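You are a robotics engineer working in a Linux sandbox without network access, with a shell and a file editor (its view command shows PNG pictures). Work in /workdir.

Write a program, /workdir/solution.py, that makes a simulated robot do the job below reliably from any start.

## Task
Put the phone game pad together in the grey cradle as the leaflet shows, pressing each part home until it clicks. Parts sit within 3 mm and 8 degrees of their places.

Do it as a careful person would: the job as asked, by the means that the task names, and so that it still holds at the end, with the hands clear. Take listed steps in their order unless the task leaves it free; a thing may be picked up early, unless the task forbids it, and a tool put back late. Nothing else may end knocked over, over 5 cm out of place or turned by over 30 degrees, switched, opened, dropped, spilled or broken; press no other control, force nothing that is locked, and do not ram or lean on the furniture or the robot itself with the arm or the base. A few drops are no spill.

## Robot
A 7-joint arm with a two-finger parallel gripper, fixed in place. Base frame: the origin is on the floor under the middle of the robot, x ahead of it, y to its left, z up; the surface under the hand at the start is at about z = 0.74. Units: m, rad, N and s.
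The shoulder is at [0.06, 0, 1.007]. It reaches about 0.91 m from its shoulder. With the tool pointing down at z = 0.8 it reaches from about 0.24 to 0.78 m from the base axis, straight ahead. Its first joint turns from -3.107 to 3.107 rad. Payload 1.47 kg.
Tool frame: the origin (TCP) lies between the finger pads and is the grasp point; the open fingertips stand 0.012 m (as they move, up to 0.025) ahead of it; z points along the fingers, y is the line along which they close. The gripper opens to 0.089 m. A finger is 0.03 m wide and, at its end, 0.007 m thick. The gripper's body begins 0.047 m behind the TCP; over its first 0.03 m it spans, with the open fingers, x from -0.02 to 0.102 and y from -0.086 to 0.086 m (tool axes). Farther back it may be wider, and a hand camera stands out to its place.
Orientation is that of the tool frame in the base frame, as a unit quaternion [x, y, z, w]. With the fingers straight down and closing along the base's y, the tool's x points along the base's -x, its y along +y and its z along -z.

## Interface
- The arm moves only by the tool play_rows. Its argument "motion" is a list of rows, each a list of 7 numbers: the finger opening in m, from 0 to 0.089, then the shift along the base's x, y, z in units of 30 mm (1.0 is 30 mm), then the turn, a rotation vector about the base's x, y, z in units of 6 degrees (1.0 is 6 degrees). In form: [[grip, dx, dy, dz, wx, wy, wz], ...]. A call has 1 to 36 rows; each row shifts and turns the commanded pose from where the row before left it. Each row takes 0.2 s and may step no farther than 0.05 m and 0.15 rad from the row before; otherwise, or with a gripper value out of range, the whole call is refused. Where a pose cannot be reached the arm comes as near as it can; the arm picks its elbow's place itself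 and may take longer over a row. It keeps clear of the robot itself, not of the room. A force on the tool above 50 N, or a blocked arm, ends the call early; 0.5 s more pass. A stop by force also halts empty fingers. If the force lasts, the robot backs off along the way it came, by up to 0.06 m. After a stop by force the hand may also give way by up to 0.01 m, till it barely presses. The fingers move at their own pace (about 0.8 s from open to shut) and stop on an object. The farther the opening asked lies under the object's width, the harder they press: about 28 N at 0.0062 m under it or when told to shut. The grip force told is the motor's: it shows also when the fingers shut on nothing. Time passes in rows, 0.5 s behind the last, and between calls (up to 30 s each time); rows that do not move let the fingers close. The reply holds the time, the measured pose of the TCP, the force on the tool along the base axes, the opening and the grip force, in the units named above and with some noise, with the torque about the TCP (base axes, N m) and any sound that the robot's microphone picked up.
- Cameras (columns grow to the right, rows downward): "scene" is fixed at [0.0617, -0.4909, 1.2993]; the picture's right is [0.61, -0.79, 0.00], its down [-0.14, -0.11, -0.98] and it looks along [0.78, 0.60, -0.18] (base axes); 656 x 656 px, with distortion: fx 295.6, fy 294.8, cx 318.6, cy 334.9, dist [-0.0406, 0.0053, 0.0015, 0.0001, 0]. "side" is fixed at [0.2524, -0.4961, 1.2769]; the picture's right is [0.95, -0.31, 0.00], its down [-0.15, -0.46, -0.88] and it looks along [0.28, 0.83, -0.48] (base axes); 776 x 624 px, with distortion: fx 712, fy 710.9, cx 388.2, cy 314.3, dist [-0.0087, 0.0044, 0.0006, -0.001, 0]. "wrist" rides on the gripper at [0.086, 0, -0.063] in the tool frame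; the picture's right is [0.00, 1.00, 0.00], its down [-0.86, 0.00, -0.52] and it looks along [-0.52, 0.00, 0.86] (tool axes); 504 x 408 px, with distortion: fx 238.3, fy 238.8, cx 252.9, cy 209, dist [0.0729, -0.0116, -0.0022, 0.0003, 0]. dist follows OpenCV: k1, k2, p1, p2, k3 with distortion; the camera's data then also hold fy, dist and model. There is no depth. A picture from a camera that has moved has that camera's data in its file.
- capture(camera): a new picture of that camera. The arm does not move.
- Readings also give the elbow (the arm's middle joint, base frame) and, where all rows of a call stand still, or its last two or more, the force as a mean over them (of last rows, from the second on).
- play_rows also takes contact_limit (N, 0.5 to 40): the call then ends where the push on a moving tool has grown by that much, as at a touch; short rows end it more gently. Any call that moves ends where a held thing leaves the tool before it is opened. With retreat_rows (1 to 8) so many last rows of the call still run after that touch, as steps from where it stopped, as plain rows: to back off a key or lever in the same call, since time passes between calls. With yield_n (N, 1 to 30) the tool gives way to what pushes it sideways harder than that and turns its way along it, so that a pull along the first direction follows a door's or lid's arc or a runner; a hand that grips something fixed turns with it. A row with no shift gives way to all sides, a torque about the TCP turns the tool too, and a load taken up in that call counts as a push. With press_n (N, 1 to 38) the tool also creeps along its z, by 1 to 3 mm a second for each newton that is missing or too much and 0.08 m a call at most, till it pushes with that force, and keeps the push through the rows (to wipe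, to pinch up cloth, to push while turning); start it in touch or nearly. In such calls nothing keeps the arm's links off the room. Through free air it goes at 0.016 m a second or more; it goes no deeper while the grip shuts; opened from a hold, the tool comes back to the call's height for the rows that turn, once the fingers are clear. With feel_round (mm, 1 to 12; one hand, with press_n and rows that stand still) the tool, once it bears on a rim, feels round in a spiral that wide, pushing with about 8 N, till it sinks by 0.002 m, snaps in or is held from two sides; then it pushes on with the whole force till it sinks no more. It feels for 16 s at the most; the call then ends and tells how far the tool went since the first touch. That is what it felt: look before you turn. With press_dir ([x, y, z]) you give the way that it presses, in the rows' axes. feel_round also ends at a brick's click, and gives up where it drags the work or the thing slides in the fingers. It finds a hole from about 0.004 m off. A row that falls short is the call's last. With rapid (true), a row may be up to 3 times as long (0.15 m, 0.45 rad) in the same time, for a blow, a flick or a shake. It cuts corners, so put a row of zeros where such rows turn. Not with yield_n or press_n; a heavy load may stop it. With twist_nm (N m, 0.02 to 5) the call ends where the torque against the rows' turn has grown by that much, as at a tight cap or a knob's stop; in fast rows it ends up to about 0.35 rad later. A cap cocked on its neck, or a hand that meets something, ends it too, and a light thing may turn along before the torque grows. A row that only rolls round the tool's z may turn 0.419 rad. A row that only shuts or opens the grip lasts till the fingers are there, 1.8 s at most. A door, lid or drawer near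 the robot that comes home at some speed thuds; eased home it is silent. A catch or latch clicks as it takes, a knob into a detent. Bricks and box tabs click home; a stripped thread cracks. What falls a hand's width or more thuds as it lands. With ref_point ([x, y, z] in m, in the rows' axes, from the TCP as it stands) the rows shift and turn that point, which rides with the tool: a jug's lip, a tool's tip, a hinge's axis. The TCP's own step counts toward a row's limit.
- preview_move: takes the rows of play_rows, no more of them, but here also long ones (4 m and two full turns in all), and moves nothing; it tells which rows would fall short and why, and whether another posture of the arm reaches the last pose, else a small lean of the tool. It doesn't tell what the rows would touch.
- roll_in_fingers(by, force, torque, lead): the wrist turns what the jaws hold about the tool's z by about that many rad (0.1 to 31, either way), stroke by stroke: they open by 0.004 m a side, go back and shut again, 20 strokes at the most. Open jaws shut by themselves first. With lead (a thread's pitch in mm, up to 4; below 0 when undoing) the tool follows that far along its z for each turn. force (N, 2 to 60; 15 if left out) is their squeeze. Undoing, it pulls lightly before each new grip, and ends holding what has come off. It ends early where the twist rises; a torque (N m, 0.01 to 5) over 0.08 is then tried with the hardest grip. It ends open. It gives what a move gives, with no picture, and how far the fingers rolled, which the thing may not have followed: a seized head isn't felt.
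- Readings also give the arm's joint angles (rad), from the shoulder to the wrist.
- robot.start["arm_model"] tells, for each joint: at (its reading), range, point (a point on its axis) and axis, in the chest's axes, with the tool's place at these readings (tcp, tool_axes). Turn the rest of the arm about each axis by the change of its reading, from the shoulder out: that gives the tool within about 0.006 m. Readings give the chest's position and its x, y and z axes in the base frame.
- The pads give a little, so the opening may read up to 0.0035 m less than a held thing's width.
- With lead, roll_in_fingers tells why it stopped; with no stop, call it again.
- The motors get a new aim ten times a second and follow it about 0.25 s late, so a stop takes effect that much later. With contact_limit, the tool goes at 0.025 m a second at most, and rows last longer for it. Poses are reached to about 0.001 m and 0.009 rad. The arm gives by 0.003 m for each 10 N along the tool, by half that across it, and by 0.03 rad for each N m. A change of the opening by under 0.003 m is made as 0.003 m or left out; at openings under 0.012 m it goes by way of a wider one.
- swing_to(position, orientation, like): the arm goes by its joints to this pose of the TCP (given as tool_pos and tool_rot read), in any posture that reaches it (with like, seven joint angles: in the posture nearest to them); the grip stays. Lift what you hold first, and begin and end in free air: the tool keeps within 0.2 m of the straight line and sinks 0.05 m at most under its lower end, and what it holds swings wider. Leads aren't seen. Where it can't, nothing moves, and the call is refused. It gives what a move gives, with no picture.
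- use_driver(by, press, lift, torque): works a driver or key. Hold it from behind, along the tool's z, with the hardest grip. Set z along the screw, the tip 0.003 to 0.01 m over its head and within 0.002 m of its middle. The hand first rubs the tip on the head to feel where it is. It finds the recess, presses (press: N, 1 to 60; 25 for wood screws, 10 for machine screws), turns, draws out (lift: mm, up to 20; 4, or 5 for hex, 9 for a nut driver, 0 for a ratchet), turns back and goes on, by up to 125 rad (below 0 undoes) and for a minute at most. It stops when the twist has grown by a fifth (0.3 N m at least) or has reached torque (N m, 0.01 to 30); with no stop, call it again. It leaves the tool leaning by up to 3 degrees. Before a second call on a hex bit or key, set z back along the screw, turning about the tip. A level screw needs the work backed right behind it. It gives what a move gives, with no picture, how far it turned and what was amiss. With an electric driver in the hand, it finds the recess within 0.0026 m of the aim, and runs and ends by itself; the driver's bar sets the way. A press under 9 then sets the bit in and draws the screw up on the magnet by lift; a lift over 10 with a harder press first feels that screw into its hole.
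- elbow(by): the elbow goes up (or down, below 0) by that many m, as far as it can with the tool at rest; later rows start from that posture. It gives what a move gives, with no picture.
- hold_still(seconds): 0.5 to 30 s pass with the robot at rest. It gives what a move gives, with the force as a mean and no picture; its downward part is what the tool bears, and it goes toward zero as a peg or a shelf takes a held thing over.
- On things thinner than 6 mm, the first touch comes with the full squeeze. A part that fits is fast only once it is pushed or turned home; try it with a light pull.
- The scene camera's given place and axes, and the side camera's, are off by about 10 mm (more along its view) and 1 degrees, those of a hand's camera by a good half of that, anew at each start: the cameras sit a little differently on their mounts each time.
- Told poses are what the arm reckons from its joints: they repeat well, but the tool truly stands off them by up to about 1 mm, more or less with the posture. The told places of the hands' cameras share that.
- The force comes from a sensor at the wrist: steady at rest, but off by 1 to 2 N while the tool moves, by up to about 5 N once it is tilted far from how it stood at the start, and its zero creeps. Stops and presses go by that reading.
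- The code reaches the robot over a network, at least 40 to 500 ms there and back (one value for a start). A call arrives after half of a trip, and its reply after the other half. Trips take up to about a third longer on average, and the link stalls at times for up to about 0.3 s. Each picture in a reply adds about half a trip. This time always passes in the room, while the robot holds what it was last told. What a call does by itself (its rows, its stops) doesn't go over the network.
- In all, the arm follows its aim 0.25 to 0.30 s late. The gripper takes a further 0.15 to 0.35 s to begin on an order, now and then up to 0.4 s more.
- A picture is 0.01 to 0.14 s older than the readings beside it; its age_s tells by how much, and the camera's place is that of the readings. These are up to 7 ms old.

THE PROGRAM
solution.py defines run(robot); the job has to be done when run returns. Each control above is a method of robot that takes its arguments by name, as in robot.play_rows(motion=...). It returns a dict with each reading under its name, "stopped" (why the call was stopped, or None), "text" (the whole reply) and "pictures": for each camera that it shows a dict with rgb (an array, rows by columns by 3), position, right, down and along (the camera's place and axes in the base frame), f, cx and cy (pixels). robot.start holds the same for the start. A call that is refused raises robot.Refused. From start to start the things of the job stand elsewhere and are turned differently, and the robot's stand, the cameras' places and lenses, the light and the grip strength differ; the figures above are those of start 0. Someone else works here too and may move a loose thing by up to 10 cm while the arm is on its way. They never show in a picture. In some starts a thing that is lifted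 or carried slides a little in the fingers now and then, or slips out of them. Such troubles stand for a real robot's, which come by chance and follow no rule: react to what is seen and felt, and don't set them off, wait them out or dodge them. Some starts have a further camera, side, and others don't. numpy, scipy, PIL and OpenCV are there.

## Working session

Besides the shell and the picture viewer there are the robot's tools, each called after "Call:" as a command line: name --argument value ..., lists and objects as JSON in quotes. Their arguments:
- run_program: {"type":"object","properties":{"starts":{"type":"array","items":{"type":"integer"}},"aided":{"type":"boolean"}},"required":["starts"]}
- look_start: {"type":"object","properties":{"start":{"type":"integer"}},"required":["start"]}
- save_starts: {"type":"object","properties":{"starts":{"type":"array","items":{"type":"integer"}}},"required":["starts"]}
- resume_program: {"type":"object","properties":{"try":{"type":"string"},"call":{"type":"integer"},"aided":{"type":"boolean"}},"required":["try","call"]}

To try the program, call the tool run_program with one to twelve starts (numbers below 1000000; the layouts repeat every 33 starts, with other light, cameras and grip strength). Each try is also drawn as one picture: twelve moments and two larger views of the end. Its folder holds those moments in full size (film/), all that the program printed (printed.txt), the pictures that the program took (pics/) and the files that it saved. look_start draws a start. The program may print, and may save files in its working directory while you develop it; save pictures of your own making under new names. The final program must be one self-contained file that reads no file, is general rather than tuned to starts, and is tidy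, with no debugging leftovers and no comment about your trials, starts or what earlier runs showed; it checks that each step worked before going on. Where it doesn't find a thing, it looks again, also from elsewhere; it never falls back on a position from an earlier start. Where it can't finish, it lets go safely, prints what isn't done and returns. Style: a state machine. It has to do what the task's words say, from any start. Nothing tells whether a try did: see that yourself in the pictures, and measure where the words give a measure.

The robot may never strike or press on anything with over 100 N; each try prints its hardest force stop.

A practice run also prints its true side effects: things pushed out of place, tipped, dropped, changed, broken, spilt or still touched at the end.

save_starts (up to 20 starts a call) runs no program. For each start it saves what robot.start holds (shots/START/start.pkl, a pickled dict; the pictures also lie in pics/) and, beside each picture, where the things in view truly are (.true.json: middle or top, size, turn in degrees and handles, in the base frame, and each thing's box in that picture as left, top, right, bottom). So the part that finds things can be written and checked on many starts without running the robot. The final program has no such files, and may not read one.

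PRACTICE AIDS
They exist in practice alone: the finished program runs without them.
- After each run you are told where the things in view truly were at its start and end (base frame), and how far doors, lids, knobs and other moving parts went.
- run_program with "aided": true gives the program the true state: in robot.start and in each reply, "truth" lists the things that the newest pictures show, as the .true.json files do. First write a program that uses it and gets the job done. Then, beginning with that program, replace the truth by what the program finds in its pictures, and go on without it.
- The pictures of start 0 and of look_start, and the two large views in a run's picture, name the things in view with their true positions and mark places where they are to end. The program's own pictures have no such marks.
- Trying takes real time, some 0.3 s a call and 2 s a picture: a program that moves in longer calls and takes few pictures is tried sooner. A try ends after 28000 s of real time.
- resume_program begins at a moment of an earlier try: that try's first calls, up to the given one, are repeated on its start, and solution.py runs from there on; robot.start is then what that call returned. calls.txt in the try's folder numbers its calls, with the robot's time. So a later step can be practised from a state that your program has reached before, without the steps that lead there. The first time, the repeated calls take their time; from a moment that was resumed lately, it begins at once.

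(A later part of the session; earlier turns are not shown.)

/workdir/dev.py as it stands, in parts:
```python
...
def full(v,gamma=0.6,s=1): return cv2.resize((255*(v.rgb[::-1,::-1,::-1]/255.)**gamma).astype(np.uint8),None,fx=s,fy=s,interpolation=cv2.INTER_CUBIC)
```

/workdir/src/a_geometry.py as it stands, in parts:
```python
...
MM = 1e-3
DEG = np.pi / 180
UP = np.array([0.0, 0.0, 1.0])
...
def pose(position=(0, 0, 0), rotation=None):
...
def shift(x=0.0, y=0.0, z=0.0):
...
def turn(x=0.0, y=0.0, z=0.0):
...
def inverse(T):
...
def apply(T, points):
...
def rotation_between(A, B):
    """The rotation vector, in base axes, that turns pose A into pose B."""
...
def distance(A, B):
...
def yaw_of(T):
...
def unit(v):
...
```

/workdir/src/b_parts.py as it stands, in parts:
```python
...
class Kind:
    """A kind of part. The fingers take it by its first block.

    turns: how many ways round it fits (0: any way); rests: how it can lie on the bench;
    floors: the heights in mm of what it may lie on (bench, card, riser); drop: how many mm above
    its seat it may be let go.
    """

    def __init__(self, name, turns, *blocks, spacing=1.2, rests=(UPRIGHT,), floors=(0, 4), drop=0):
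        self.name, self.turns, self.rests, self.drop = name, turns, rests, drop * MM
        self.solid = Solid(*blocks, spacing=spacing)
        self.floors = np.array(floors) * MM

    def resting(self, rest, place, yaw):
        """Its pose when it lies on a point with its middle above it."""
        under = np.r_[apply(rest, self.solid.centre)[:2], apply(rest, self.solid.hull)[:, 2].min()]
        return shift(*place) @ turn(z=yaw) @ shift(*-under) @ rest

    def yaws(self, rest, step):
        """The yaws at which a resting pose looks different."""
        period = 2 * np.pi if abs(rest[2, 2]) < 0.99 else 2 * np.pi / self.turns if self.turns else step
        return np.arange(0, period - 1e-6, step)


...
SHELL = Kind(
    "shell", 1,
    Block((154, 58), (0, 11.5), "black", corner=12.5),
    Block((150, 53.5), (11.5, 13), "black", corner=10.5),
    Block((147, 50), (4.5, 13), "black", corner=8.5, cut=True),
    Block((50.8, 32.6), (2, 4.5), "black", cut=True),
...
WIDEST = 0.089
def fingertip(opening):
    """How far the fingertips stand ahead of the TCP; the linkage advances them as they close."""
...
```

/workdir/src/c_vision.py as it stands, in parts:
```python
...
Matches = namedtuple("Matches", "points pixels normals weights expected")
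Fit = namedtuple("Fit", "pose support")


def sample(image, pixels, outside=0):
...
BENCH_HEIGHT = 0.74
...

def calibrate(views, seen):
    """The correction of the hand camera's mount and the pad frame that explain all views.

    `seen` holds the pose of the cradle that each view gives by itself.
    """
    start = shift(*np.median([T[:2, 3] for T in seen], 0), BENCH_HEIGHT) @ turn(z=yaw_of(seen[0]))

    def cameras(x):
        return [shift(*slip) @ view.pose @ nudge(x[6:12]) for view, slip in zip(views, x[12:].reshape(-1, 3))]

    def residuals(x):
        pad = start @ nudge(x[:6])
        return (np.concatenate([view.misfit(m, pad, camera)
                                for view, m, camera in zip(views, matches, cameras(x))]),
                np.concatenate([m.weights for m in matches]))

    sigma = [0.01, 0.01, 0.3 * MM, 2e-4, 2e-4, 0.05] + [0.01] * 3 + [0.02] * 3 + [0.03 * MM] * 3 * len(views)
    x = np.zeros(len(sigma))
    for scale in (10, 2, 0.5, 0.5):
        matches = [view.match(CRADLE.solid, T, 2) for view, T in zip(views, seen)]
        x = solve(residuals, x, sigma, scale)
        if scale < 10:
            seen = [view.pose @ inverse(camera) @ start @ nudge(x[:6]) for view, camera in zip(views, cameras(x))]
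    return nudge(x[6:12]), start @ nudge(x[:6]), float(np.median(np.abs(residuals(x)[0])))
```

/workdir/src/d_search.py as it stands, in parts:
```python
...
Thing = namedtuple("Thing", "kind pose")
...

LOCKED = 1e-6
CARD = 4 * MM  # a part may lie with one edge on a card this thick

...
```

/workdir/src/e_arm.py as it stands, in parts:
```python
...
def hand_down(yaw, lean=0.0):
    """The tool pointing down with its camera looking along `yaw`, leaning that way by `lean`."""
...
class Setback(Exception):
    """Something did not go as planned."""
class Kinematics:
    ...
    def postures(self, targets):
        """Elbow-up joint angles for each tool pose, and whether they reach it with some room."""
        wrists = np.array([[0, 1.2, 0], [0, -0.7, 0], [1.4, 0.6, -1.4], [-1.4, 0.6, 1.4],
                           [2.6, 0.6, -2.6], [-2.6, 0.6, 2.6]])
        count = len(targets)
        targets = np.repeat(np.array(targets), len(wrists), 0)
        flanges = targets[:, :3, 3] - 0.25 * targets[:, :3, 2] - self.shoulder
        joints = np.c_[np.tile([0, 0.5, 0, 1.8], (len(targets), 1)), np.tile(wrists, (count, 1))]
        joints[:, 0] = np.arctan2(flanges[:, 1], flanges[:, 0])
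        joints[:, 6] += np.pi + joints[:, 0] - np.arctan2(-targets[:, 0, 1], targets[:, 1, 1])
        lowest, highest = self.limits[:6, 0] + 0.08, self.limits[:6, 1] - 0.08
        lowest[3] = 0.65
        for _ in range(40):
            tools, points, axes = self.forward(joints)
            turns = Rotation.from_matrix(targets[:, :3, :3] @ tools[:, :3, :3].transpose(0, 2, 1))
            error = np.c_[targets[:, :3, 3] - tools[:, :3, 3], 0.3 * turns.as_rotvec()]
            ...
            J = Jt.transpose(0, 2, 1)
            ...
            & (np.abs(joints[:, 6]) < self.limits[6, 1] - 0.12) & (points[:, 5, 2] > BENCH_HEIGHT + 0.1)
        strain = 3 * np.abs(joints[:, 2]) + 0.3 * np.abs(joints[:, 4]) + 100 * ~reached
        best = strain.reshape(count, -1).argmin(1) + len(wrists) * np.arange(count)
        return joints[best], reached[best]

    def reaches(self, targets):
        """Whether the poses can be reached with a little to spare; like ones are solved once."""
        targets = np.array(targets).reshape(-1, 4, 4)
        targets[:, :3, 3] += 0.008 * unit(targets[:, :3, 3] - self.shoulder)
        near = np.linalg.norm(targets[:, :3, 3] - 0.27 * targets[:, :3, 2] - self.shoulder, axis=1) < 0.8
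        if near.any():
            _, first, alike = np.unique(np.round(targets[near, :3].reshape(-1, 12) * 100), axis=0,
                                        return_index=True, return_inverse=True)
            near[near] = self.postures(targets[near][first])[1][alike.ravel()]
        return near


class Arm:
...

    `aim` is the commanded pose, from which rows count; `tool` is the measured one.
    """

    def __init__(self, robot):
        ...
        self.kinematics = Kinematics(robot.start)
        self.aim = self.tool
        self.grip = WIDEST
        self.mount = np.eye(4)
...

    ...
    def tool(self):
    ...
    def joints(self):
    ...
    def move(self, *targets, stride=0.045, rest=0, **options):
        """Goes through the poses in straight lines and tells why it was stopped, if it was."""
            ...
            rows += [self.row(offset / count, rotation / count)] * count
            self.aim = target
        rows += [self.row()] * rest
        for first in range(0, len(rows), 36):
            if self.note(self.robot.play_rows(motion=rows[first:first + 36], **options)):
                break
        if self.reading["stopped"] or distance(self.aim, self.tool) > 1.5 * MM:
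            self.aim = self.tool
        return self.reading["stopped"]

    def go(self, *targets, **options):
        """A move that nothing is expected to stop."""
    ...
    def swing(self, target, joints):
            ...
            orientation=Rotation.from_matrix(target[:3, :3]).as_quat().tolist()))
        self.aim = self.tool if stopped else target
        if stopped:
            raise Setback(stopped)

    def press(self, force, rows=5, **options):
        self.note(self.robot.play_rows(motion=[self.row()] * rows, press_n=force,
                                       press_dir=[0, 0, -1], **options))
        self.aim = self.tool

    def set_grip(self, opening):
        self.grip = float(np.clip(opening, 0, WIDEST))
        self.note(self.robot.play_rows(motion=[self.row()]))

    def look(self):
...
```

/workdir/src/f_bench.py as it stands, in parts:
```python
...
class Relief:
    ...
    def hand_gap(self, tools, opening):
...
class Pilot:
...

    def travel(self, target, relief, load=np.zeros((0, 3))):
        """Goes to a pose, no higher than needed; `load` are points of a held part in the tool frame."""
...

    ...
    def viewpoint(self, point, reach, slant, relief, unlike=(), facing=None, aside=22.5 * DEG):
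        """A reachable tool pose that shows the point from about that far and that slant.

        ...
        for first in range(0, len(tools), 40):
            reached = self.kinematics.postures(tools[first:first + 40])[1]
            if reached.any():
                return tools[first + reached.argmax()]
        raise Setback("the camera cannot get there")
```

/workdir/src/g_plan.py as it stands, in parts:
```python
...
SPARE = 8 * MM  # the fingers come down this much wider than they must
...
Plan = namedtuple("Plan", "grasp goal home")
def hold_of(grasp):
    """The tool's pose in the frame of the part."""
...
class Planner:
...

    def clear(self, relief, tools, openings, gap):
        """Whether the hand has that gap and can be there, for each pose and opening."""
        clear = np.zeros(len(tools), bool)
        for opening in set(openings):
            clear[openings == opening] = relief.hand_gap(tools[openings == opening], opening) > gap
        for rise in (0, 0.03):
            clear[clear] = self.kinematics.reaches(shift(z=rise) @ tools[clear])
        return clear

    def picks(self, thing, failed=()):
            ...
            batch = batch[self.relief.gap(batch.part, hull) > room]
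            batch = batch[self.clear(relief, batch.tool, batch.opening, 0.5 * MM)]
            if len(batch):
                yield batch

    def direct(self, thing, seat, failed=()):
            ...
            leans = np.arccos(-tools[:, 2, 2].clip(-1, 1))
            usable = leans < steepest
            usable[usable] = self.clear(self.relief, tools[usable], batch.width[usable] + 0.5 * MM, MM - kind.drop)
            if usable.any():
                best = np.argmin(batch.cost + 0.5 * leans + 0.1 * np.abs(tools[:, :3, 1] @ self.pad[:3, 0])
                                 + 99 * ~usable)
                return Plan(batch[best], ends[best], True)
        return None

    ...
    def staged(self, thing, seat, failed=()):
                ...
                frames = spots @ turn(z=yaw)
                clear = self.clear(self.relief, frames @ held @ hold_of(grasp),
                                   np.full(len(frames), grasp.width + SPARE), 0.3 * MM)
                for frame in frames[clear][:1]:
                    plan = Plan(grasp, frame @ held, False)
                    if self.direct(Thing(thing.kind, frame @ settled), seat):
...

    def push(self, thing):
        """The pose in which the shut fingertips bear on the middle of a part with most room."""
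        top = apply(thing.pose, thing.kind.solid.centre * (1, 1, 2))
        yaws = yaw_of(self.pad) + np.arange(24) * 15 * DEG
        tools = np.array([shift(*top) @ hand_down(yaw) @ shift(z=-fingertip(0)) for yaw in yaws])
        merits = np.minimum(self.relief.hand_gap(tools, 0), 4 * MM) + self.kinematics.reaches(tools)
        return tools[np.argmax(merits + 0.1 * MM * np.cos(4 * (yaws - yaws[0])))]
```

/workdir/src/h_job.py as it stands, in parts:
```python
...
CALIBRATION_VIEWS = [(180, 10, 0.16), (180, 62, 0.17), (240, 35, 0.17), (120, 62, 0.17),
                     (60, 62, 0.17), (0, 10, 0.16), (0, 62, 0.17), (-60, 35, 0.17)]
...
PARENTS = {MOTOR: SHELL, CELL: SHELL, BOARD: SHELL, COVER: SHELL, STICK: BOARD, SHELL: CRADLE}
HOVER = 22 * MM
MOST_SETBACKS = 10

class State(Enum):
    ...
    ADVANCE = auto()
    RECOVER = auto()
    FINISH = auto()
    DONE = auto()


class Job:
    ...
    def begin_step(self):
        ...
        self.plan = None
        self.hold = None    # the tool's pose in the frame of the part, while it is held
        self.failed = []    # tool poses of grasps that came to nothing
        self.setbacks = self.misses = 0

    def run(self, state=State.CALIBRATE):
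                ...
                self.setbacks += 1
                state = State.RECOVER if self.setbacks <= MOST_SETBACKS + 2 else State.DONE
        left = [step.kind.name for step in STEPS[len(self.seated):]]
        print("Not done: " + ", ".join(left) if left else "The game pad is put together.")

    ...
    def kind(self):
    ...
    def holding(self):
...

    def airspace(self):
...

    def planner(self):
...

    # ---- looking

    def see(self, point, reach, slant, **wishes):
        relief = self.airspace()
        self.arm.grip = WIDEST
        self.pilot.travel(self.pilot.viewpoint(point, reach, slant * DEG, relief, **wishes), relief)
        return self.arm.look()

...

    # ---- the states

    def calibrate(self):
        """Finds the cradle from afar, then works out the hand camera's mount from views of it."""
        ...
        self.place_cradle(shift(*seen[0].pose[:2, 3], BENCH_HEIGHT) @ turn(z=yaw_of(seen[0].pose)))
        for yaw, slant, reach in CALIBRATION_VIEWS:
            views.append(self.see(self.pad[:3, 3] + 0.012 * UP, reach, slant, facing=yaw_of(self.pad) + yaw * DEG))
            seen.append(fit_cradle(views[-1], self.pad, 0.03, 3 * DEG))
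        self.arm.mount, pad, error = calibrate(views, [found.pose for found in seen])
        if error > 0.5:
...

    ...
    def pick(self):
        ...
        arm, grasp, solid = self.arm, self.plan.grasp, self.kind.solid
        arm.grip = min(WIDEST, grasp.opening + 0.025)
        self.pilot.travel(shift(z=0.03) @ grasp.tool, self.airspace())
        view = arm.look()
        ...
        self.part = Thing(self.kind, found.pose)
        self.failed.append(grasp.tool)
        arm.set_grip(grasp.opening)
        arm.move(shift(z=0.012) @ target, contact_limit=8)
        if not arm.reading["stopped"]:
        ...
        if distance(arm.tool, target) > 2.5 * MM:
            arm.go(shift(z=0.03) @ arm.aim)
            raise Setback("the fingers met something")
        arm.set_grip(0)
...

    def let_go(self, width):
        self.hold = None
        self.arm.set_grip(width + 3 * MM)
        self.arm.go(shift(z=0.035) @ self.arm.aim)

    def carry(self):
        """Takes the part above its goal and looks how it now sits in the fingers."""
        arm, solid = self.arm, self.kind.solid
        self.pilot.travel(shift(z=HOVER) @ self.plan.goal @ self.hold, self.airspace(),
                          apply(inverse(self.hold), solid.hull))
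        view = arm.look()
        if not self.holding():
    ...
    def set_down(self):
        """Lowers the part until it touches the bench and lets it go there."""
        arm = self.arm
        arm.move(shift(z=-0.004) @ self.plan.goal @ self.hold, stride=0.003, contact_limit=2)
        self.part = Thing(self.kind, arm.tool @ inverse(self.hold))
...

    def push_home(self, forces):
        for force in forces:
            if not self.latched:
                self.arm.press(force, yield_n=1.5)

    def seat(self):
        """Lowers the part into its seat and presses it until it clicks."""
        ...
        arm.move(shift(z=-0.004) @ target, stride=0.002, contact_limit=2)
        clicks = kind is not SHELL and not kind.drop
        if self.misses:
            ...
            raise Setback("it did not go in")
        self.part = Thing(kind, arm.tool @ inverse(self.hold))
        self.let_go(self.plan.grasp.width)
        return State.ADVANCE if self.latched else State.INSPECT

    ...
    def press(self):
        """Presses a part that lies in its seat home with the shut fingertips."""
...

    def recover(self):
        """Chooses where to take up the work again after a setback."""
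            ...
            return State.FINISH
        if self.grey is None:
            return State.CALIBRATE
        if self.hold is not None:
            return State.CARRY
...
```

```bash
cd /workdir && cp -r src bak/src_0935 && python - <<'E'
import re
def sub(f,a,b,n=1):
    s=open(f).read(); assert s.count(a)>=1,(f,a); open(f,'w').write(s.replace(a,b) if n==0 else s.replace(a,b,n))
f='src/c_vision.py'
sub(f,'''def calibrate(views, seen):
    """The correction of the hand camera's mount and the pad frame that explain all views.

    `seen` holds the pose of the cradle that each view gives by itself.
    """
    start = shift(*np.median([T[:2, 3] for T in seen], 0), BENCH_HEIGHT) @ turn(z=yaw_of(seen[0]))
''','''def calibrate(views, seen, height):
    """The correction of the hand camera's mount and the pad frame that explain all views.

    `seen` holds the pose of the cradle that each view gives by itself; `height` is the bench's.
    """
    start = shift(*np.median([T[:2, 3] for T in seen], 0), height) @ turn(z=yaw_of(seen[0]))
''')
sub(f,'sigma = [0.01, 0.01, 0.3 * MM, 2e-4, 2e-4, 0.05]','sigma = [0.01, 0.01, LOCKED, 2e-4, 2e-4, 0.05]')
sub(f,'''Fit = namedtuple("Fit", "pose support")
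''','''Fit = namedtuple("Fit", "pose support")
LOCKED = 1e-6  # the freedom of a parameter that is to stay as it is
''')
sub('src/d_search.py','LOCKED = 1e-6\n','')
f='src/e_arm.py'
sub(f,'''    def reaches(self, targets):
        """Whether the poses can be reached with a little to spare; like ones are solved once."""
        targets = np.array(targets).reshape(-1, 4, 4)
        targets[:, :3, 3] += 0.008 * unit(targets[:, :3, 3] - self.shoulder)
        near = np.linalg.norm(targets[:, :3, 3] - 0.27 * targets[:, :3, 2] - self.shoulder, axis=1) < 0.8
        if near.any():
            _, first, alike = np.unique(np.round(targets[near, :3].reshape(-1, 12) * 100), axis=0,
                                        return_index=True, return_inverse=True)
            near[near] = self.postures(targets[near][first])[1][alike.ravel()]
        return near
''','''    def strains(self, targets):
        """How awkward the poses are, inf if not reached with some to spare; like ones are solved once."""
        targets = np.array(targets).reshape(-1, 4, 4)
        targets[:, :3, 3] += 0.008 * unit(targets[:, :3, 3] - self.shoulder)
        near = np.linalg.norm(targets[:, :3, 3] - 0.27 * targets[:, :3, 2] - self.shoulder, axis=1) < 0.8
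        strains = np.full(len(targets), np.inf)
        if near.any():
            _, first, alike = np.unique(np.round(targets[near, :3].reshape(-1, 12) * 100), axis=0,
                                        return_index=True, return_inverse=True)
            strains[near] = self.postures(targets[near][first])[1][alike.ravel()]
        return strains
''')
sub(f,'''"""Elbow-up joint angles for each tool pose, and whether they reach it with some room."""''','''"""Elbow-up joint angles for each tool pose and how awkward they are, inf if they fall short."""''')
sub(f,'''        strain = 3 * np.abs(joints[:, 2]) + 0.3 * np.abs(joints[:, 4]) + 100 * ~reached
        best = strain.reshape(count, -1).argmin(1) + len(wrists) * np.arange(count)
        return joints[best], reached[best]
''','''        twist, elbow, roll, wrist = np.abs(joints[:, 2:6]).T
        strains = 2 * twist + 0.2 * roll + 4 * np.maximum(0, elbow - 2.55) + np.maximum(0, 0.4 - wrist)
        strains[~reached] = np.inf
        best = strains.reshape(count, -1).argmin(1) + len(wrists) * np.arange(count)
        return joints[best], strains[best]
''')
sub(f,'''    `aim` is the commanded pose, from which rows count; `tool` is the measured one.
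''','''    `tool` is the measured pose. Rows count from the commanded one, which is not told: `aim` is
    its estimate, a running mean over the last `landings` in free air.
''')
sub(f,'''        self.aim = self.tool
        self.grip = WIDEST''','''        self.aim, self.landings = self.tool, 1
        self.grip = WIDEST''')
sub(f,'''        if self.reading["stopped"] or distance(self.aim, self.tool) > 1.5 * MM:
            self.aim = self.tool
        return self.reading["stopped"]
''','''        self.land(self.reading["stopped"] or distance(self.aim, self.tool) > 1.8 * MM)
        return self.reading["stopped"]

    def land(self, astray):
        """Draws the aim toward the measured pose, all the way if the motion did not end as told."""
        self.landings = 1 if astray else min(self.landings + 1, 5)
        error = np.r_[self.tool[:3, 3] - self.aim[:3, 3], rotation_between(self.aim, self.tool)] / self.landings
        self.aim = pose(self.aim[:3, 3] + error[:3], (turn(*error[3:]) @ self.aim)[:3, :3])
''')
sub(f,'''        self.aim = self.tool if stopped else target
        if stopped:''','''        self.aim = target
        self.land(astray=True)
        if stopped:''')
sub(f,'''                                       press_dir=[0, 0, -1], **options))
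        self.aim = self.tool
''','''                                       press_dir=[0, 0, -1], **options))
        self.land(astray=True)

    def ease(self):
        """Takes the load off after a press, so that the hand does not spring when it comes free."""
        self.press(1, rows=7, yield_n=1)
''')
f='src/f_bench.py'
sub(f,'''            reached = self.kinematics.postures(tools[first:first + 40])[1]
            if reached.any():
                return tools[first + reached.argmax()]
''','''            strains = self.kinematics.postures(tools[first:first + 40])[1]
            if strains.min() < np.inf:
                return tools[first + np.argmin(strains + 0.015 * np.arange(len(strains)))]
''')
f='src/g_plan.py'
sub(f,'''    def clear(self, relief, tools, openings, gap):
        """Whether the hand has that gap and can be there, for each pose and opening."""
        clear = np.zeros(len(tools), bool)
        for opening in set(openings):
            clear[openings == opening] = relief.hand_gap(tools[openings == opening], opening) > gap
        for rise in (0, 0.03):
            clear[clear] = self.kinematics.reaches(shift(z=rise) @ tools[clear])
        return clear
''','''    def strains(self, relief, tools, openings, gap):
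        """How awkward each pose and opening is, inf unless the hand has that gap and gets there."""
        strains = np.full(len(tools), np.inf)
        for opening in set(openings):
            alike = openings == opening
            strains[alike] = np.where(relief.hand_gap(tools[alike], opening) > gap, 0, np.inf)
        for rise in (0, 0.03):
            clear = strains < np.inf
            strains[clear] += self.kinematics.strains(shift(z=rise) @ tools[clear]) / 2
        return strains
''')
sub(f,'''            batch = batch[self.clear(relief, batch.tool, batch.opening, 0.5 * MM)]
            if len(batch):
                yield batch
''','''            batch.cost += self.strains(relief, batch.tool, batch.opening, 0.5 * MM)
            if (batch.cost < np.inf).any():
                yield batch[np.argsort(batch.cost)][:np.sum(batch.cost < np.inf)]
''')
sub(f,'''            usable = leans < steepest
            usable[usable] = self.clear(self.relief, tools[usable], batch.width[usable] + 0.5 * MM, MM - kind.drop)
            if usable.any():
                best = np.argmin(batch.cost + 0.5 * leans + 0.1 * np.abs(tools[:, :3, 1] @ self.pad[:3, 0])
                                 + 99 * ~usable)
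                return Plan(batch[best], ends[best], True)
''','''            usable = leans < steepest
            costs = np.where(usable, batch.cost + 0.5 * leans + 0.1 * np.abs(tools[:, :3, 1] @ self.pad[:3, 0]), np.inf)
            costs[usable] += self.strains(self.relief, tools[usable], batch.width[usable] + 0.5 * MM, MM - kind.drop)
            if costs.min() < np.inf:
                return Plan(batch[costs.argmin()], ends[costs.argmin()], True)
''')
sub(f,'''                clear = self.clear(self.relief, frames @ held @ hold_of(grasp),
                                   np.full(len(frames), grasp.width + SPARE), 0.3 * MM)
                for frame in frames[clear][:1]:
''','''                strains = self.strains(self.relief, frames @ held @ hold_of(grasp),
                                       np.full(len(frames), grasp.width + SPARE), 0.3 * MM)
                if strains.min() < np.inf:
                    frame = frames[np.argmin(strains + 0.02 * np.arange(len(frames)))]
''')
sub(f,'''    def push(self, thing):
        """The pose in which the shut fingertips bear on the middle of a part with most room."""
        top = apply(thing.pose, thing.kind.solid.centre * (1, 1, 2))
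        yaws = yaw_of(self.pad) + np.arange(24) * 15 * DEG
        tools = np.array([shift(*top) @ hand_down(yaw) @ shift(z=-fingertip(0)) for yaw in yaws])
        merits = np.minimum(self.relief.hand_gap(tools, 0), 4 * MM) + self.kinematics.reaches(tools)
''','''    def push(self, point):
        """The pose in which the shut fingertips bear on a point with most room."""
        yaws = yaw_of(self.pad) + np.arange(24) * 15 * DEG
        tools = np.array([shift(*point) @ hand_down(yaw) @ shift(z=-fingertip(0)) for yaw in yaws])
        merits = np.minimum(self.relief.hand_gap(tools, 0), 4 * MM) - MM * self.kinematics.strains(tools)
''')
f='src/h_job.py'
sub(f,'''        self.hold = None    # the tool's pose in the frame of the part, while it is held
''','''        self.hold = None    # the tool's pose in the frame of the part, while it is held
        self.socket = None  # the pose in which the held part is to end, as last seen
''')
sub(f,'''    # ---- the states
''','''    # ---- touching

    def touch(self, point):
        """Brings the shut fingertips down on a point till they bear on it."""
        target = self.planner().push(point)
        self.arm.grip = 0
        self.pilot.travel(shift(z=HOVER) @ target, self.airspace())
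        if not self.arm.move(shift(z=-0.008) @ target, stride=0.002, contact_limit=2):
            self.rise()
            raise Setback("the fingertips met nothing")
        self.arm.press(4)

    def push_home(self, forces):
        """Presses harder and harder till the part clicks."""
        for force in forces:
            if not self.latched:
                self.arm.press(force, yield_n=1.5)

    def rise(self, height=0.035):
        self.arm.go(shift(z=height) @ self.arm.aim)

    def let_go(self, width):
        self.hold = None
        self.arm.set_grip(width + 3 * MM)
        self.rise()

    # ---- the states
''')
sub(f,'''    def let_go(self, width):
        self.hold = None
        self.arm.set_grip(width + 3 * MM)
        self.arm.go(shift(z=0.035) @ self.arm.aim)

''','')
sub(f,'''    def push_home(self, forces):
        for force in forces:
            if not self.latched:
                self.arm.press(force, yield_n=1.5)

''','')
sub(f,'''        for yaw, slant, reach in CALIBRATION_VIEWS:''','''        self.touch(self.pad[:3, 3] + PLATE * UP)
        height = self.arm.tool[2, 3] - fingertip(0) - PLATE
        self.arm.ease()
        self.rise()
        for yaw, slant, reach in CALIBRATION_VIEWS:''')
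sub(f,'calibrate(views, [found.pose for found in seen])','calibrate(views, [found.pose for found in seen], height)')
sub(f,'HOVER = 22 * MM\n',"PLATE = 11.8 * MM  # the top of the cradle's plate\nHOVER = 22 * MM\n")
sub(f,'''        arm.grip = min(WIDEST, grasp.opening + 0.025)
''','''        self.failed.append(grasp.tool)
        arm.grip = min(WIDEST, grasp.opening + 0.025)
''')
sub(f,'''        self.failed.append(grasp.tool)
        arm.set_grip(grasp.opening)''','''        arm.set_grip(grasp.opening)''')
sub(f,'''            arm.go(shift(z=0.03) @ arm.aim)
            raise Setback("the fingers met something")''','''            self.rise()
            raise Setback("the fingers met something")''')
s=open(f).read()
a=s.index('        clicks = kind is not SHELL'); b=s.index('        self.part = Thing(kind, arm.tool @ inverse(self.hold))\n        self.let_go(self.plan.grasp.width)\n        return State.ADVANCE')
s=s[:a]+'''
        def entered():
            return self.latched or arm.tool[2, 3] < target[2, 3] + kind.entry

        self.push_home([5])
        if not entered():
            arm.press(10, feel_round=2.5)
        if kind is not SHELL and not kind.drop and (entered() or self.misses):
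            self.push_home([10, 16, 24])
        went_in = entered()
        arm.ease()
        if not self.holding():
            raise Setback("it slipped out of the fingers")
        if not went_in:
            self.misses += 1
            self.rise(HOVER)
            raise Setback("it did not go in")
'''+s[b:]
a=s.index('        arm = self.arm\n        target = self.planner().push('); b=s.index('        if not self.latched:\n            raise Setback("it did not click")')
s=s[:a]+'''        self.touch(apply(self.seat_pose, self.kind.solid.centre * (1, 1, 2)))
        self.push_home([10, 16, 24, 32])
        self.arm.ease()
        self.rise()
'''+s[b:]
s=s.replace('''        if self.grey is None:
            return State.CALIBRATE
''','''        if self.pad is not None:
            self.pilot.retreat()
        if self.grey is None:
            return State.CALIBRATE
''') if 0 else s
open(f,'w').write(s)
f='src/b_parts.py'
sub(f,'''floors: the heights in mm of what it may lie on (bench, card, riser); drop: how many mm above
    its seat it may be let go.''','''floors: the heights in mm of what it may lie on (bench, card, riser); drop: how many mm above
    its seat it may be let go; entry: within so many mm of its seat it has passed the seat's rim.''')
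sub(f,'''floors=(0, 4), drop=0):
        self.name, self.turns, self.rests, self.drop = name, turns, rests, drop * MM
''','''floors=(0, 4), drop=0, entry=2.8):
        self.name, self.turns, self.rests = name, turns, rests
        self.drop, self.entry = drop * MM, (entry + drop) * MM
''')
E
grep -n "reaches(\|\.clear(\|postures(" src/*.py exp/log.py t11.py; cat runs/016*/trace.txt | tail -50
```

```text
src/e_arm.py:45:    def postures(self, targets):
src/e_arm.py:86:            strains[near] = self.postures(targets[near][first])[1][alike.ravel()]
src/f_bench.py:96:        goal = self.kinematics.postures([target])[0][0]
src/f_bench.py:110:            joints = np.linspace(arm.joints, self.kinematics.postures([shift(z=rise) @ target])[0][0], 25)
src/f_bench.py:157:            strains = self.kinematics.postures(tools[first:first + 40])[1]
src/h_job.py:288:        arm.sounds.clear()
[88 t211]     {'press_n': 1, 'yield_n': 1} [-0.2 -0.7  1.6] F [0.6 0.1 4.4] w 0.0239  
[89 t213]     {'press_n': 1, 'yield_n': 1} [-0.7 -1.2  1.7] F [0.5 1.  0.5] w 0.0239  
[90 t214]     {} [-1.  -0.9 34.2] F [0.  0.1 0.1] w 0.0267  
[91 t215]     {} [-1.4 -1.  69.7] F [-0.  -0.1 -0.1] w 0.0267  
[91 t215] INSPECT 1 motor
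[95 t222]     examine [-53.6  -0.6  15.5] y179.8 t1.6 0.84
[95 t222] PRESS 1 motor
[97 t230]     {'contact_limit': 2} [-0.8  0.  37.7] F [ 0.2 -0.   0.6] w 0.0 stopped in row 12: lim was asked; the commanded pose now lies on the r 
[98 t232]     {'press_n': 10, 'yield_n': 1.5} [-0.7  0.8 37.4] F [ 0.3 -0.6 10.4] w 0.0  
[99 t234]     {'press_n': 16, 'yield_n': 1.5} [-0.3  0.6 36.3] F [-0.1 -0.4 11.1] w 0.0  snap
[100 t234]     {} [-0.3 -3.6 55.9] F [ 0.1 -0.  -0.3] w 0.0  
[104 t242]     examine [-53.4   0.2  14.3] y180.0 t3.4 0.81
```

```bash
cd /workdir && cat > ed.py <<'E'
def sub(f,a,b,n=1):
    f='/workdir/src/'+f if '/' not in f else f
    s=open(f).read(); assert s.count(a)>=1,(f,a); assert n==0 or s.count(a)==1,('many',a); open(f,'w').write(s.replace(a,b))
def between(f,a,b,new):
    f='/workdir/src/'+f if '/' not in f else f
    s=open(f).read(); i=s.index(a); j=s.index(b,i) if b else len(s); open(f,'w').write(s[:i]+new+s[j:])
E
python - <<'E'
from ed import *
f='h_job.py'
sub(f,'''                state = State.RECOVER if self.setbacks <= MOST_SETBACKS + 2 else State.DONE
''','''                state = State.RECOVER if isinstance(setback, Setback) else State.RETREAT
                if self.setbacks > MOST_SETBACKS + 2:
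                    state = State.DONE
''')
sub(f,'    RECOVER = auto()\n','    RETREAT = auto()\n    RECOVER = auto()\n')
sub(f,'''    def recover(self):''','''    def retreat(self):
        """Takes the hand up and to middle reach, where the arm has room to change its posture."""
        aim = self.arm.aim
        self.rise(max(0, BENCH_HEIGHT + 0.18 - aim[2, 3]))
        place = np.r_[0.48 * unit(aim[:2, 3]), BENCH_HEIGHT + 0.2]
        self.travel(shift(*place) @ hand_down(np.arctan2(-aim[0, 1], aim[1, 1])))
        return State.RECOVER

    def recover(self):''')
sub(f,'''    # ---- looking
''','''    def travel(self, target):
        load = np.zeros((0, 3)) if self.hold is None else apply(inverse(self.hold), self.kind.solid.hull)
        self.pilot.travel(target, self.airspace(), load)

    # ---- looking
''')
sub(f,'''        relief = self.airspace()
        self.arm.grip = WIDEST
        self.pilot.travel(self.pilot.viewpoint(point, reach, slant * DEG, relief, **wishes), relief)
''','''        self.arm.grip = WIDEST
        self.travel(self.pilot.viewpoint(point, reach, slant * DEG, self.airspace(), **wishes))
''')
sub(f,'self.pilot.travel(shift(z=HOVER) @ target, self.airspace())','self.travel(shift(z=HOVER) @ target)')
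sub(f,'self.pilot.travel(shift(z=0.03) @ grasp.tool, self.airspace())','self.travel(shift(z=0.03) @ grasp.tool)')
sub(f,'''        self.pilot.travel(shift(z=HOVER) @ self.plan.goal @ self.hold, self.airspace(),
                          apply(inverse(self.hold), solid.hull))
''','''        self.travel(shift(z=HOVER) @ self.plan.goal @ self.hold)
''')
sub('f_bench.py','def travel(self, target, relief, load=np.zeros((0, 3))):','def travel(self, target, relief, load):')
E
export OMP_NUM_THREADS=1; python t11.py 3 29 10 2>&1 | cut -c1-900; python mk.py MOST_SETBACKS=2
```

```text
3 shell w58 l0>0 [0 0 2] 5s | motor w24 l25>25 [-11  0 11] 2s | motor w24 l-25>-25 [-11  0 11] 2s | cell w32 l0>0 [0 0 3] 6s | board w42 l0>0 [-2 0 -5] 3s | stick w15 l0>0 [0 0 4] 2s | stick w15 l0>0 [0 0 4] 5s | cover w58 l0>0 [1 0 8] 6s | red b w9 l0>0 [0 0 6] 2s | steer w24 l0>0 [0 0 6] 2s | orang w10 l0>0 [0 0 6] 2s | teal  w10 l0>0 [0 0 6] 2s | purpl w10 l0>0 [0 0 6] 2s | thumb w19 l0>0 [0 0 9] 2s | thumb w19 l0>0 [ 7 0 10] 1s
29 shell w58 l0>0 [0 0 2] 4s | motor w24 l25>25 [11 0 11] 1s | motor w24 l25>25 [11 0 11] 1s | cell w32 l0>0 [0 0 3] 3s | board w42 l0>0 [ 2 0 -5] 2s | stick w15 l0>0 [0 0 4] 2s | stick w15 l0>0 [0 0 4] 2s | cover w58 l0>0 [-1 0 8] 4s | red b w9 l0>0 [0 0 6] 2s | steer w24 l0>0 [0 0 6] 2s | orang w10 l0>0 [0 0 6] 3s | teal  w10 l0>0 [0 0 6] 3s | white w10 l0>0 [0 0 6] 3s | purpl w10 l-12>-12 [-10  0  9] 2s | thumb w19 l0>0 [0 0 9] 3s | thumb w19 l0>0 [0 0 9] 3s
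10 shell w58 l0>0 [0 0 2] 3s | motor w24 l-25>-25 [-11  0 11] 3s | motor w24 l25>25 [11 0 11] 3s | cell w32 l0>0 [0 0 3] 6s | board w42 l0>0 [ 2 0 -5] 2s | stick w15 l0>0 [0 0 4] 3s | stick w15 l0>0 [0 0 4] 4s | cover w58 l0>0 [1 0 8] 9s | red b w9 l0>0 [0 0 6] 2s | steer w24 l0>0 [0 0 6] 2s | orang w10 l0>0 [0 0 6] 2s | white w10 l0>0 [0 0 6] 2s | purpl ----- 3s | thumb w19 l-12>-12 [-5 0 11] 2s | thumb w19 l0>0 [0 0 9] 4s
```

Call:
run_program --starts '[3,29]' --aided true

```text
start 3: the program ran to its end; ended at 392 s after 146 calls; force stops 0; side effects: none; picture: runs/017_start3/film.png
truly, at the start (base frame, m): pad shell middle [0.671, 0.005, 0.754], turned -102.0 degrees; pouch cell middle [0.59, -0.248, 0.756], turned -86.0 degrees; rumble motor middle [0.46, -0.074, 0.745], turned 79.0 degrees; rumble motor middle [0.439, 0.014, 0.745], turned -33.0 degrees; pad circuit board middle [0.693, 0.207, 0.754], turned -86.0 degrees; stick module middle [0.542, -0.188, 0.752], turned -106.0 degrees; stick module middle [0.385, -0.179, 0.748], turned 109.0 degrees; pad cover middle [0.686, -0.216, 0.753], turned -81.0 degrees; steering key middle [0.416, 0.114, 0.746], turned -124.0 degrees; red button middle [0.633, -0.343, 0.745], turned -173.0 degrees; orange button middle [0.376, 0.215, 0.746], turned -180.0 degrees; teal button middle [0.396, 0.279, 0.746], turned -59.0 degrees; purple button middle [0.609, 0.237, 0.75], turned 177.0 degrees; white button middle [0.49, -0.012, 0.746], turned 48.0 degrees; thumb cap middle [0.483, 0.32, 0.752], turned -177.0 degrees; thumb cap middle [0.587, 0.129, 0.749], turned -179.0 degrees
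truly, at the end (base frame, m): pad shell middle [0.55, 0.021, 0.762], turned -90.0 degrees; pouch cell middle [0.59, -0.248, 0.756], turned -86.0 degrees; rumble motor middle [0.46, -0.074, 0.745], turned 79.0 degrees; rumble motor middle [0.55, 0.074, 0.76], turned -89.0 degrees; pad circuit board middle [0.693, 0.207, 0.754], turned -86.0 degrees; stick module middle [0.542, -0.188, 0.752], turned -106.0 degrees; stick module middle [0.385, -0.179, 0.748], turned 109.0 degrees; pad cover middle [0.686, -0.216, 0.753], turned -81.0 degrees; steering key middle [0.416, 0.114, 0.746], turned -124.0 degrees; red button middle [0.633, -0.343, 0.745], turned -173.0 degrees; orange button middle [0.376, 0.215, 0.746], turned -180.0 degrees; teal button middle [0.396, 0.279, 0.746], turned -59.0 degrees; purple button middle [0.609, 0.237, 0.75], turned 177.0 degrees; white button middle [0.49, -0.012, 0.746], turned 48.0 degrees; thumb cap middle [0.483, 0.32, 0.752], turned -177.0 degrees; thumb cap middle [0.587, 0.129, 0.749], turned -179.0 degrees
locate (motor): it is not where it was expected
pick (motor): it has moved
locate (motor): it is not where it was expected
Not done: motor, cell, board, stick module, stick module, cover, red button, steering key, orange button, teal button, white button, purple button, thumb cap, thumb cap, phone clip
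calls 146 t 392 cpu 152

start 29: the program ran to its end; ended at 1127 s after 478 calls; force stops 0; side effects: none; picture: runs/017_start29/film.png
truly, at the start (base frame, m): pad shell middle [0.685, 0.061, 0.754], turned -158.0 degrees; pouch cell middle [0.59, -0.248, 0.756], turned -86.0 degrees; rumble motor middle [0.35, -0.166, 0.745], turned 156.0 degrees; rumble motor middle [0.423, -0.265, 0.745], turned 140.0 degrees; pad circuit board middle [0.7, 0.205, 0.754], turned -87.0 degrees; stick module middle [0.363, -0.096, 0.748], turned 107.0 degrees; stick module middle [0.58, -0.164, 0.752], turned 130.0 degrees; pad cover middle [0.712, -0.101, 0.753], turned -77.0 degrees; steering key middle [0.455, 0.04, 0.746], turned -123.0 degrees; red button middle [0.647, -0.343, 0.745], turned 130.0 degrees; orange button middle [0.654, 0.362, 0.746], turned -165.0 degrees; teal button middle [0.335, 0.252, 0.746], turned -119.0 degrees; purple button middle [0.696, 0.348, 0.746], turned 109.0 degrees; white button middle [0.452, 0.121, 0.746], turned -71.0 degrees; thumb cap middle [0.595, 0.256, 0.753], turned -97.0 degrees; thumb cap middle [0.443, 0.215, 0.749], turned -81.0 degrees
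truly, at the end (base frame, m): pad shell middle [0.55, 0.02, 0.762], turned -90.0 degrees; pouch cell middle [0.55, 0.02, 0.758], turned -90.0 degrees; rumble motor middle [0.55, -0.033, 0.76], turned -90.0 degrees; rumble motor middle [0.55, 0.073, 0.76], turned 90.0 degrees; pad circuit board middle [0.55, 0.02, 0.769], turned -89.0 degrees; stick module middle [0.541, -0.001, 0.777], turned -179.0 degrees; stick module middle [0.541, 0.041, 0.777], turned 91.0 degrees; pad cover middle [0.55, 0.02, 0.773], turned -90.0 degrees; steering key middle [0.552, 0.074, 0.784], turned -180.0 degrees; red button middle [0.557, 0.02, 0.783], turned 39.0 degrees; orange button middle [0.564, -0.026, 0.783], turned 29.0 degrees; teal button middle [0.564, -0.046, 0.783], turned -74.0 degrees; purple button middle [0.542, -0.042, 0.783], turned -10.0 degrees; white button middle [0.542, -0.022, 0.783], turned -152.0 degrees; thumb cap middle [0.541, 0.041, 0.788], turned 135.0 degrees; thumb cap middle [0.541, -0.001, 0.788], turned -164.0 degrees
pick (orange button): it found no way there; nothing moved
The game pad is put together.
calls 477 t 1127 cpu 199
```

View /workdir/runs/017_start29/film.png

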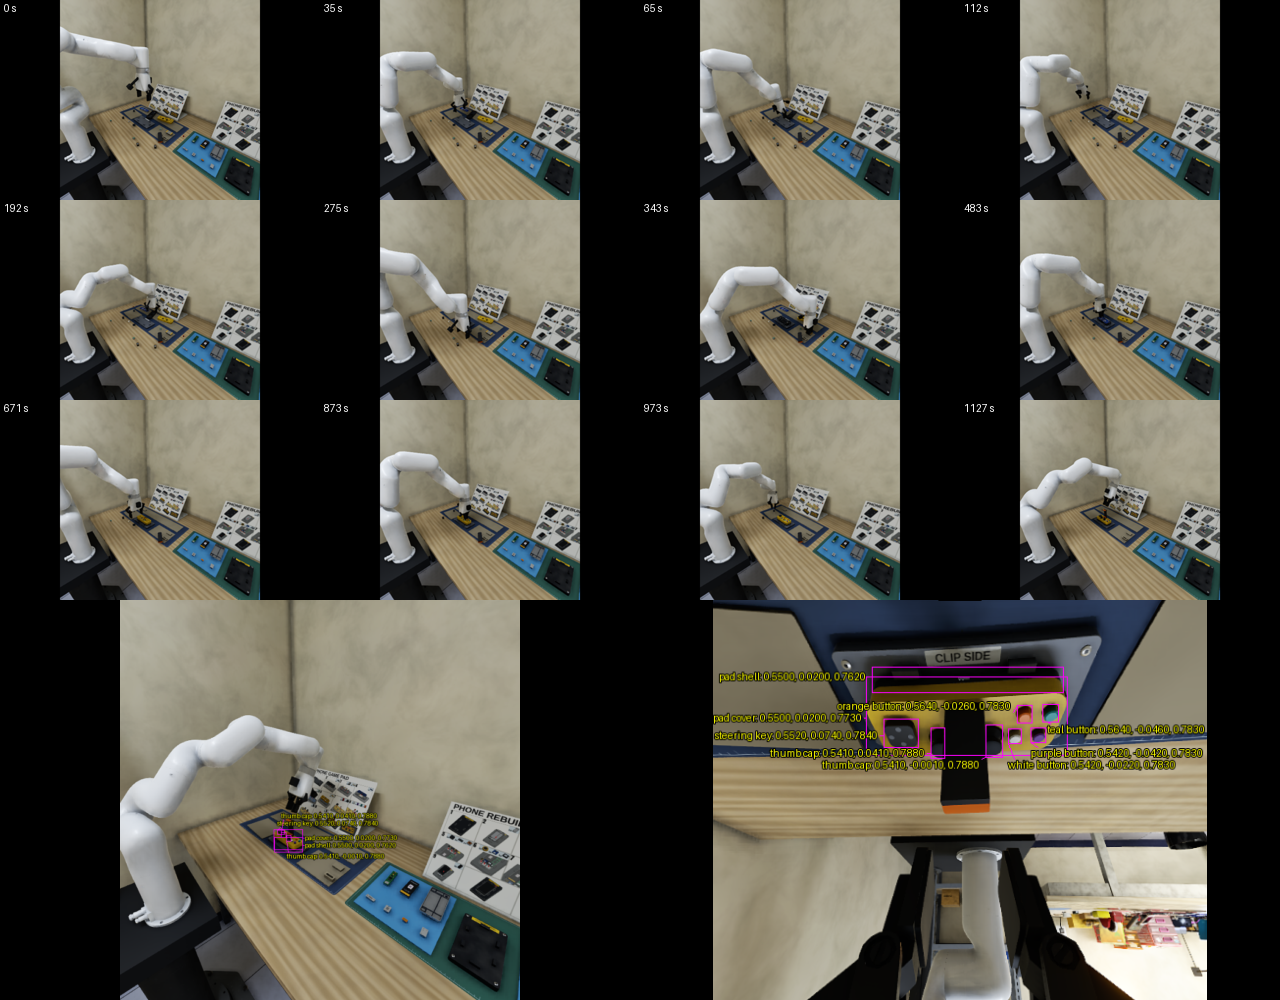

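```bash
cd /workdir && cut -c1-150 runs/017_start3/trace.txt | sed 's/stopped in row/row/' | awk 'NR>=1' | grep -v "swing" | head -120
```

```text
[0 t0] CALIBRATE 0 shell
[7 t18]     {'contact_limit': 2}  F [-0.1 -0.2  0.5] w 0.0 row 13: lim was asked; the commanded pose now lies on the r 
[28 t75]   pad [0.5506 0.0209 0.7401] -89.46 mount [-6.9  3.4 -2.4]
[28 t75] SURVEY 0 shell
[52 t117]     find shell 0.84 [ 16. 122.   4.] y166.1 t0.0
[52 t117]     find cover 0.75 [239.4 133.9   4. ] y9.5 t0.0
[52 t117]     find board 0.32 [-185.3  145.2   11.9] y2.8 t0.0
[52 t117]     find cell 0.51 [272.1  37.3  12.1] y-173.9 t0.0
[52 t117]     fit ['clip holder'] [ 0.14 -0.77  0.  ] [-0.   0.   2.7] 0.21
[52 t117]     fit ['clip holder'] [ 0.79 -0.83  0.  ] [-0.   0.   2.5] 0.21
[52 t117]     fit ['clip holder'] [-0.56 -1.05  0.  ] [-0.   0.   1.8] 0.2
[52 t117]     fit ['clip holder'] [-1.54 -0.81 -0.  ] [ 0.  -0.  -6.2] 0.85
[52 t117]     fit ['clip holder'] [ 0.04 -1.23  0.  ] [ 0.  -0.  -6.2] 0.68
[52 t117]     fit ['clip holder'] [-0.03 -1.64  0.  ] [ 0. -0. -6.] 0.58
[52 t117]     find phone clip 0.68 [318.2 -83.9  14.5] y162.8 t90.0
[52 t117]     find steering key 0.69 [ -94.6 -133.2    0. ] y142.8 t0.0
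[52 t117]     find stick module 0.4 [210.  -10.1   4.1] y82.8 t0.0
[52 t117]     find stick module -0.02 [391.3 209.    0.1] y169.5 t0.0
[52 t117]     find thumb cap 0.59 [-300.6  -64.3   -0.1] y89.5 t0.0
[52 t117]     find thumb cap 0.56 [-107.8   37.7   -0. ] y96.1 t0.0
[52 t117]     find motor 0.26 [   5.3 -110.6    0. ] y-123.9 t0.0
[52 t117]     find motor 0.12 [319.7 -52.1   4.1] y96.1 t0.0
[52 t117]     find red button 0.73 [366.   79.5   0.1] y102.8 t0.0
[52 t117]     find orange button 0.66 [-196.  -172.6   -0. ] y82.8 t0.0
[52 t117]     find teal button 0.34 [-260.  -152.6   -0. ] y89.5 t0.0
[52 t117]     find white button 0.47 [ 32.6 -60.    4. ] y89.5 t0.0
[52 t117]     find purple button 0.6 [-216.    60.6    3.9] y96.1 t0.0
[52 t117] LOCATE 0 shell
[58 t158]     refine [ 15.7 120.6   3.5] y-13.1 t0.0 1.22
[58 t158]     fit ['shell'] [ 0.01  0.04 -0.  ] [-0.   0.   0.2] 0.34
[58 t158]   at [ 15.7 120.6   4. ] y-12.8 t0.0 plan home w58/66 l0>0 [0.5 0.  2.4] cpu12
[58 t158] PICK 0 shell
[60 t171]     fit ['shell'] [ 0.3   0.55 -0.  ] [-0.   0.   0.4] 0.42
[61 t173]     {}  F [ 0.   0.1 -0. ] w 0.0659  
[62 t175]     {'contact_limit': 8}  F [-0.1  0.  -0.3] w 0.0659  
[63 t176]     {'contact_limit': 4}  F [-0.3  0.2 -0.1] w 0.0659  
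[64 t178]     {}  F [ 0.3 -0.2  0.2] w 0.058  
[65 t178] CARRY 0 shell
[67 t180]     fit ['shell'] [ 0.17 -0.02  0.  ] [-0.   0.   0.1] 0.47
[67 t180]     fit ['cradle'] [-0.2   0.08 -0.  ] [-0.  0.  0.] 0.82
[67 t180] SEAT 0 shell
[68 t182]     {} [-0.1 -0.5 20.2] F [ 0.  -0.  -0.3] w 0.058  
[69 t185]     {'contact_limit': 2} [0.1 0.2 0.2] F [-0.1  0.   0.2] w 0.058 row 13: lim was asked; the commanded pose now lies on the r 
[70 t186]     {'press_n': 5, 'yield_n': 1.5} [0.1 0.3 0.2] F [-0.2  0.8  3.2] w 0.058  
[71 t188]     {'press_n': 1, 'yield_n': 1} [-0.1 -0.3  0.2] F [0.  0.7 0.1] w 0.058  
[72 t190]     {} [-0.1 -0.5 23.5] F [ 0.1 -0.  -0.1] w 0.0612  
[73 t191]     {} [-0.4 -1.  58.5] F [ 0.2 -0.1 -0.2] w 0.0612  
[73 t191] INSPECT 0 shell
[77 t198]     examine [-0.4  0.2 12.2] y0.1 t0.1 0.54
[77 t198] ADVANCE 0 shell
[77 t198] LOCATE 1 motor
[81 t211]     refine [   4.7 -111.5   -0. ] y-122.4 t0.0 1.45
[81 t211]     fit ['motor'] [ 0.01  0.03 -0.  ] [-0.  0.  0.] 0.86
[81 t211]   at [   4.7 -111.4    0. ] y-122.4 t0.0 plan home w24/32 l25>25 [11.1 -0.  10.6] cpu6
[81 t211] PICK 1 motor
[83 t220]     fit ['motor'] [ 0.33  0.55 -0.  ] [ 0.  -0.  -0.3] 0.91
[84 t221]     {}  F [-0.  -0.2 -0.2] w 0.0321  
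[85 t222]     {'contact_limit': 8}  F [-0.  -0.2  0.2] w 0.0321  
[86 t224]     {'contact_limit': 4}  F [-0.1 -0.3  0. ] w 0.0321  
[87 t225]     {}  F [-0.1 -0.3 -0.1] w 0.0239  
[88 t225] CARRY 1 motor
[90 t228]     fit ['motor'] [1.11 0.34 0.  ] [-0.   0.   0.5] 0.52
[90 t228]     fit ['cradle'] [ 0.26  0.88 -0.  ] [ 0. -0. -0.] 0.89
[90 t228]     fit ['shell'] [ 0.21 -0.52  0.  ] [ 0. -0. -0.] 0.39
[90 t228] SEAT 1 motor
[91 t229]     {} [-0.8 -0.8 19.3] F [ 0.1 -0.2 -0.1] w 0.0239  
[92 t232]     {'contact_limit': 2} [-0.5 -0.9  5.6] F [ 0.   0.2 -0. ] w 0.0239 row 9: lim was asked; the commanded pose now lies on the ro
[93 t233]     {'press_n': 5, 'yield_n': 1.5} [0.4 0.3 3. ] F [ 1.3 -1.1  5.7] w 0.0239  
[94 t250]     {'press_n': 10, 'feel_round': 2.5} [-0.   1.4  2.3] F [ 1.9 -5.5  9.4] w 0.0239  
[95 t252]     {'press_n': 10, 'yield_n': 1.5} [0.4 0.8 2.6] F [ 0.8 -0.5  8.5] w 0.0239  
[96 t254]     {'press_n': 16, 'yield_n': 1.5} [0.6 0.6 0.6] F [-0.3 -1.1 13. ] w 0.0239  snap
[97 t256]     {'press_n': 1, 'yield_n': 1} [ 0.6 -0.2  0.5] F [0.3 0.3 2.8] w 0.0239  
[98 t257]     {} [-1.3 -0.2 32.6] F [-0.  -0.1  3.8] w 0.0272  
[99 t258]     {} [-1.9 -0.8 67.5] F [-0.4  0.   0.1] w 0.0267  
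[99 t258] ADVANCE 1 motor
[99 t258] LOCATE 2 motor
[103 t267]     refine [326.6 -61.3   4.4] y169.1 t10.6 0.14
[103 t267]   !! Setback('it is not where it was expected')
[103 t267] RECOVER 2 motor
[103 t267] SURVEY 2 motor
[130 t317]     find cover 0.81 [237.7 134.1   4. ] y9.5 t0.0
[130 t317]     find board 0.51 [-185.8  144.9   11.9] y2.8 t0.0
[130 t317]     find cell 0.51 [267.8  37.3  12.1] y-177.2 t0.0
[130 t317]     fit ['clip holder'] [-0.19 -0.95  0.  ] [-0.   0.   6.1] 0.4
[130 t317]     fit ['clip holder'] [ 1.35 -1.16  0.  ] [-0.  0.  6.] 0.4
[130 t317]     fit ['clip holder'] [ 0.81 -1.63  0.  ] [-0.  0.  6.] 0.38
[130 t317]     fit ['clip holder'] [-0.38 -0.22 -0.  ] [ 0.  -0.  -1.3] 0.44
[130 t317]     fit ['clip holder'] [1.72 0.32 0.  ] [-0.   0.   0.5] 0.5
[130 t317]     fit ['clip holder'] [-2.28  0.19 -0.  ] [-0.   0.   0.5] 0.49
[130 t317]     find phone clip 0.82 [313.9 -84.2  14.5] y159.5 t90.0
[130 t317]     find steering key 0.59 [ -96.6 -134.     0. ] y136.1 t0.0
[130 t317]     find stick module 0.4 [ 197.5 -166.8    0.1] y109.5 t0.0
[130 t317]     find stick module 0.39 [207.3 -10.4   4.1] y149.5 t0.0
[130 t317]     find thumb cap 0.6 [-303.1  -64.6   -0.1] y76.1 t0.0
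[130 t317]     find thumb cap 0.57 [-108.9   37.2   -0. ] y102.8 t0.0
[130 t317]     find motor 0.15 [326.6 -72.1   4.1] y162.8 t0.0
[130 t317]     find red button 0.62 [363.8  79.1   0.1] y76.1 t0.0
[130 t317]     find orange button 0.56 [-197.8 -174.3   -0. ] y96.1 t0.0
[130 t317]     find teal button 0.32 [-261.3 -153.2   -0. ] y89.5 t0.0
[130 t317]     find white button 0.55 [ 31.2 -60.8   0. ] y96.1 t0.0
[130 t317]     find purple button 0.69 [-217.4   60.3    3.9] y82.8 t0.0
[130 t317] LOCATE 2 motor
[139 t373]     refine [324.  -66.5   0.9] y159.4 t0.0 0.99
[139 t373]     fit ['motor'] [-0.33  0.12 -0.  ] [-0.   0.   0.6] 0.99
[139 t373]   at [323.7 -66.4   0.1] y160.0 t0.0 plan home w24/61 l-25>-25 [-16.1  -0.   12.7] cpu5
[139 t373] PICK 2 motor
[141 t381]     fit ['motor'] [0. 0. 0.] [0. 0. 0.] 0.0
[141 t381]   !! Setback('it has moved')
[141 t381] RECOVER 2 motor
[141 t381] LOCATE 2 motor
[145 t389]     refine [327.1 -59.9   0.1] y156.1 t0.0 0.02
[145 t389]     fit ['motor'] [0. 0. 0.] [0. 0. 0.] 0.0
[145 t389]   !! Setback('it is not where it was expected')
[145 t389] RECOVER 2 motor
[145 t389] FINISH 2 motor
```

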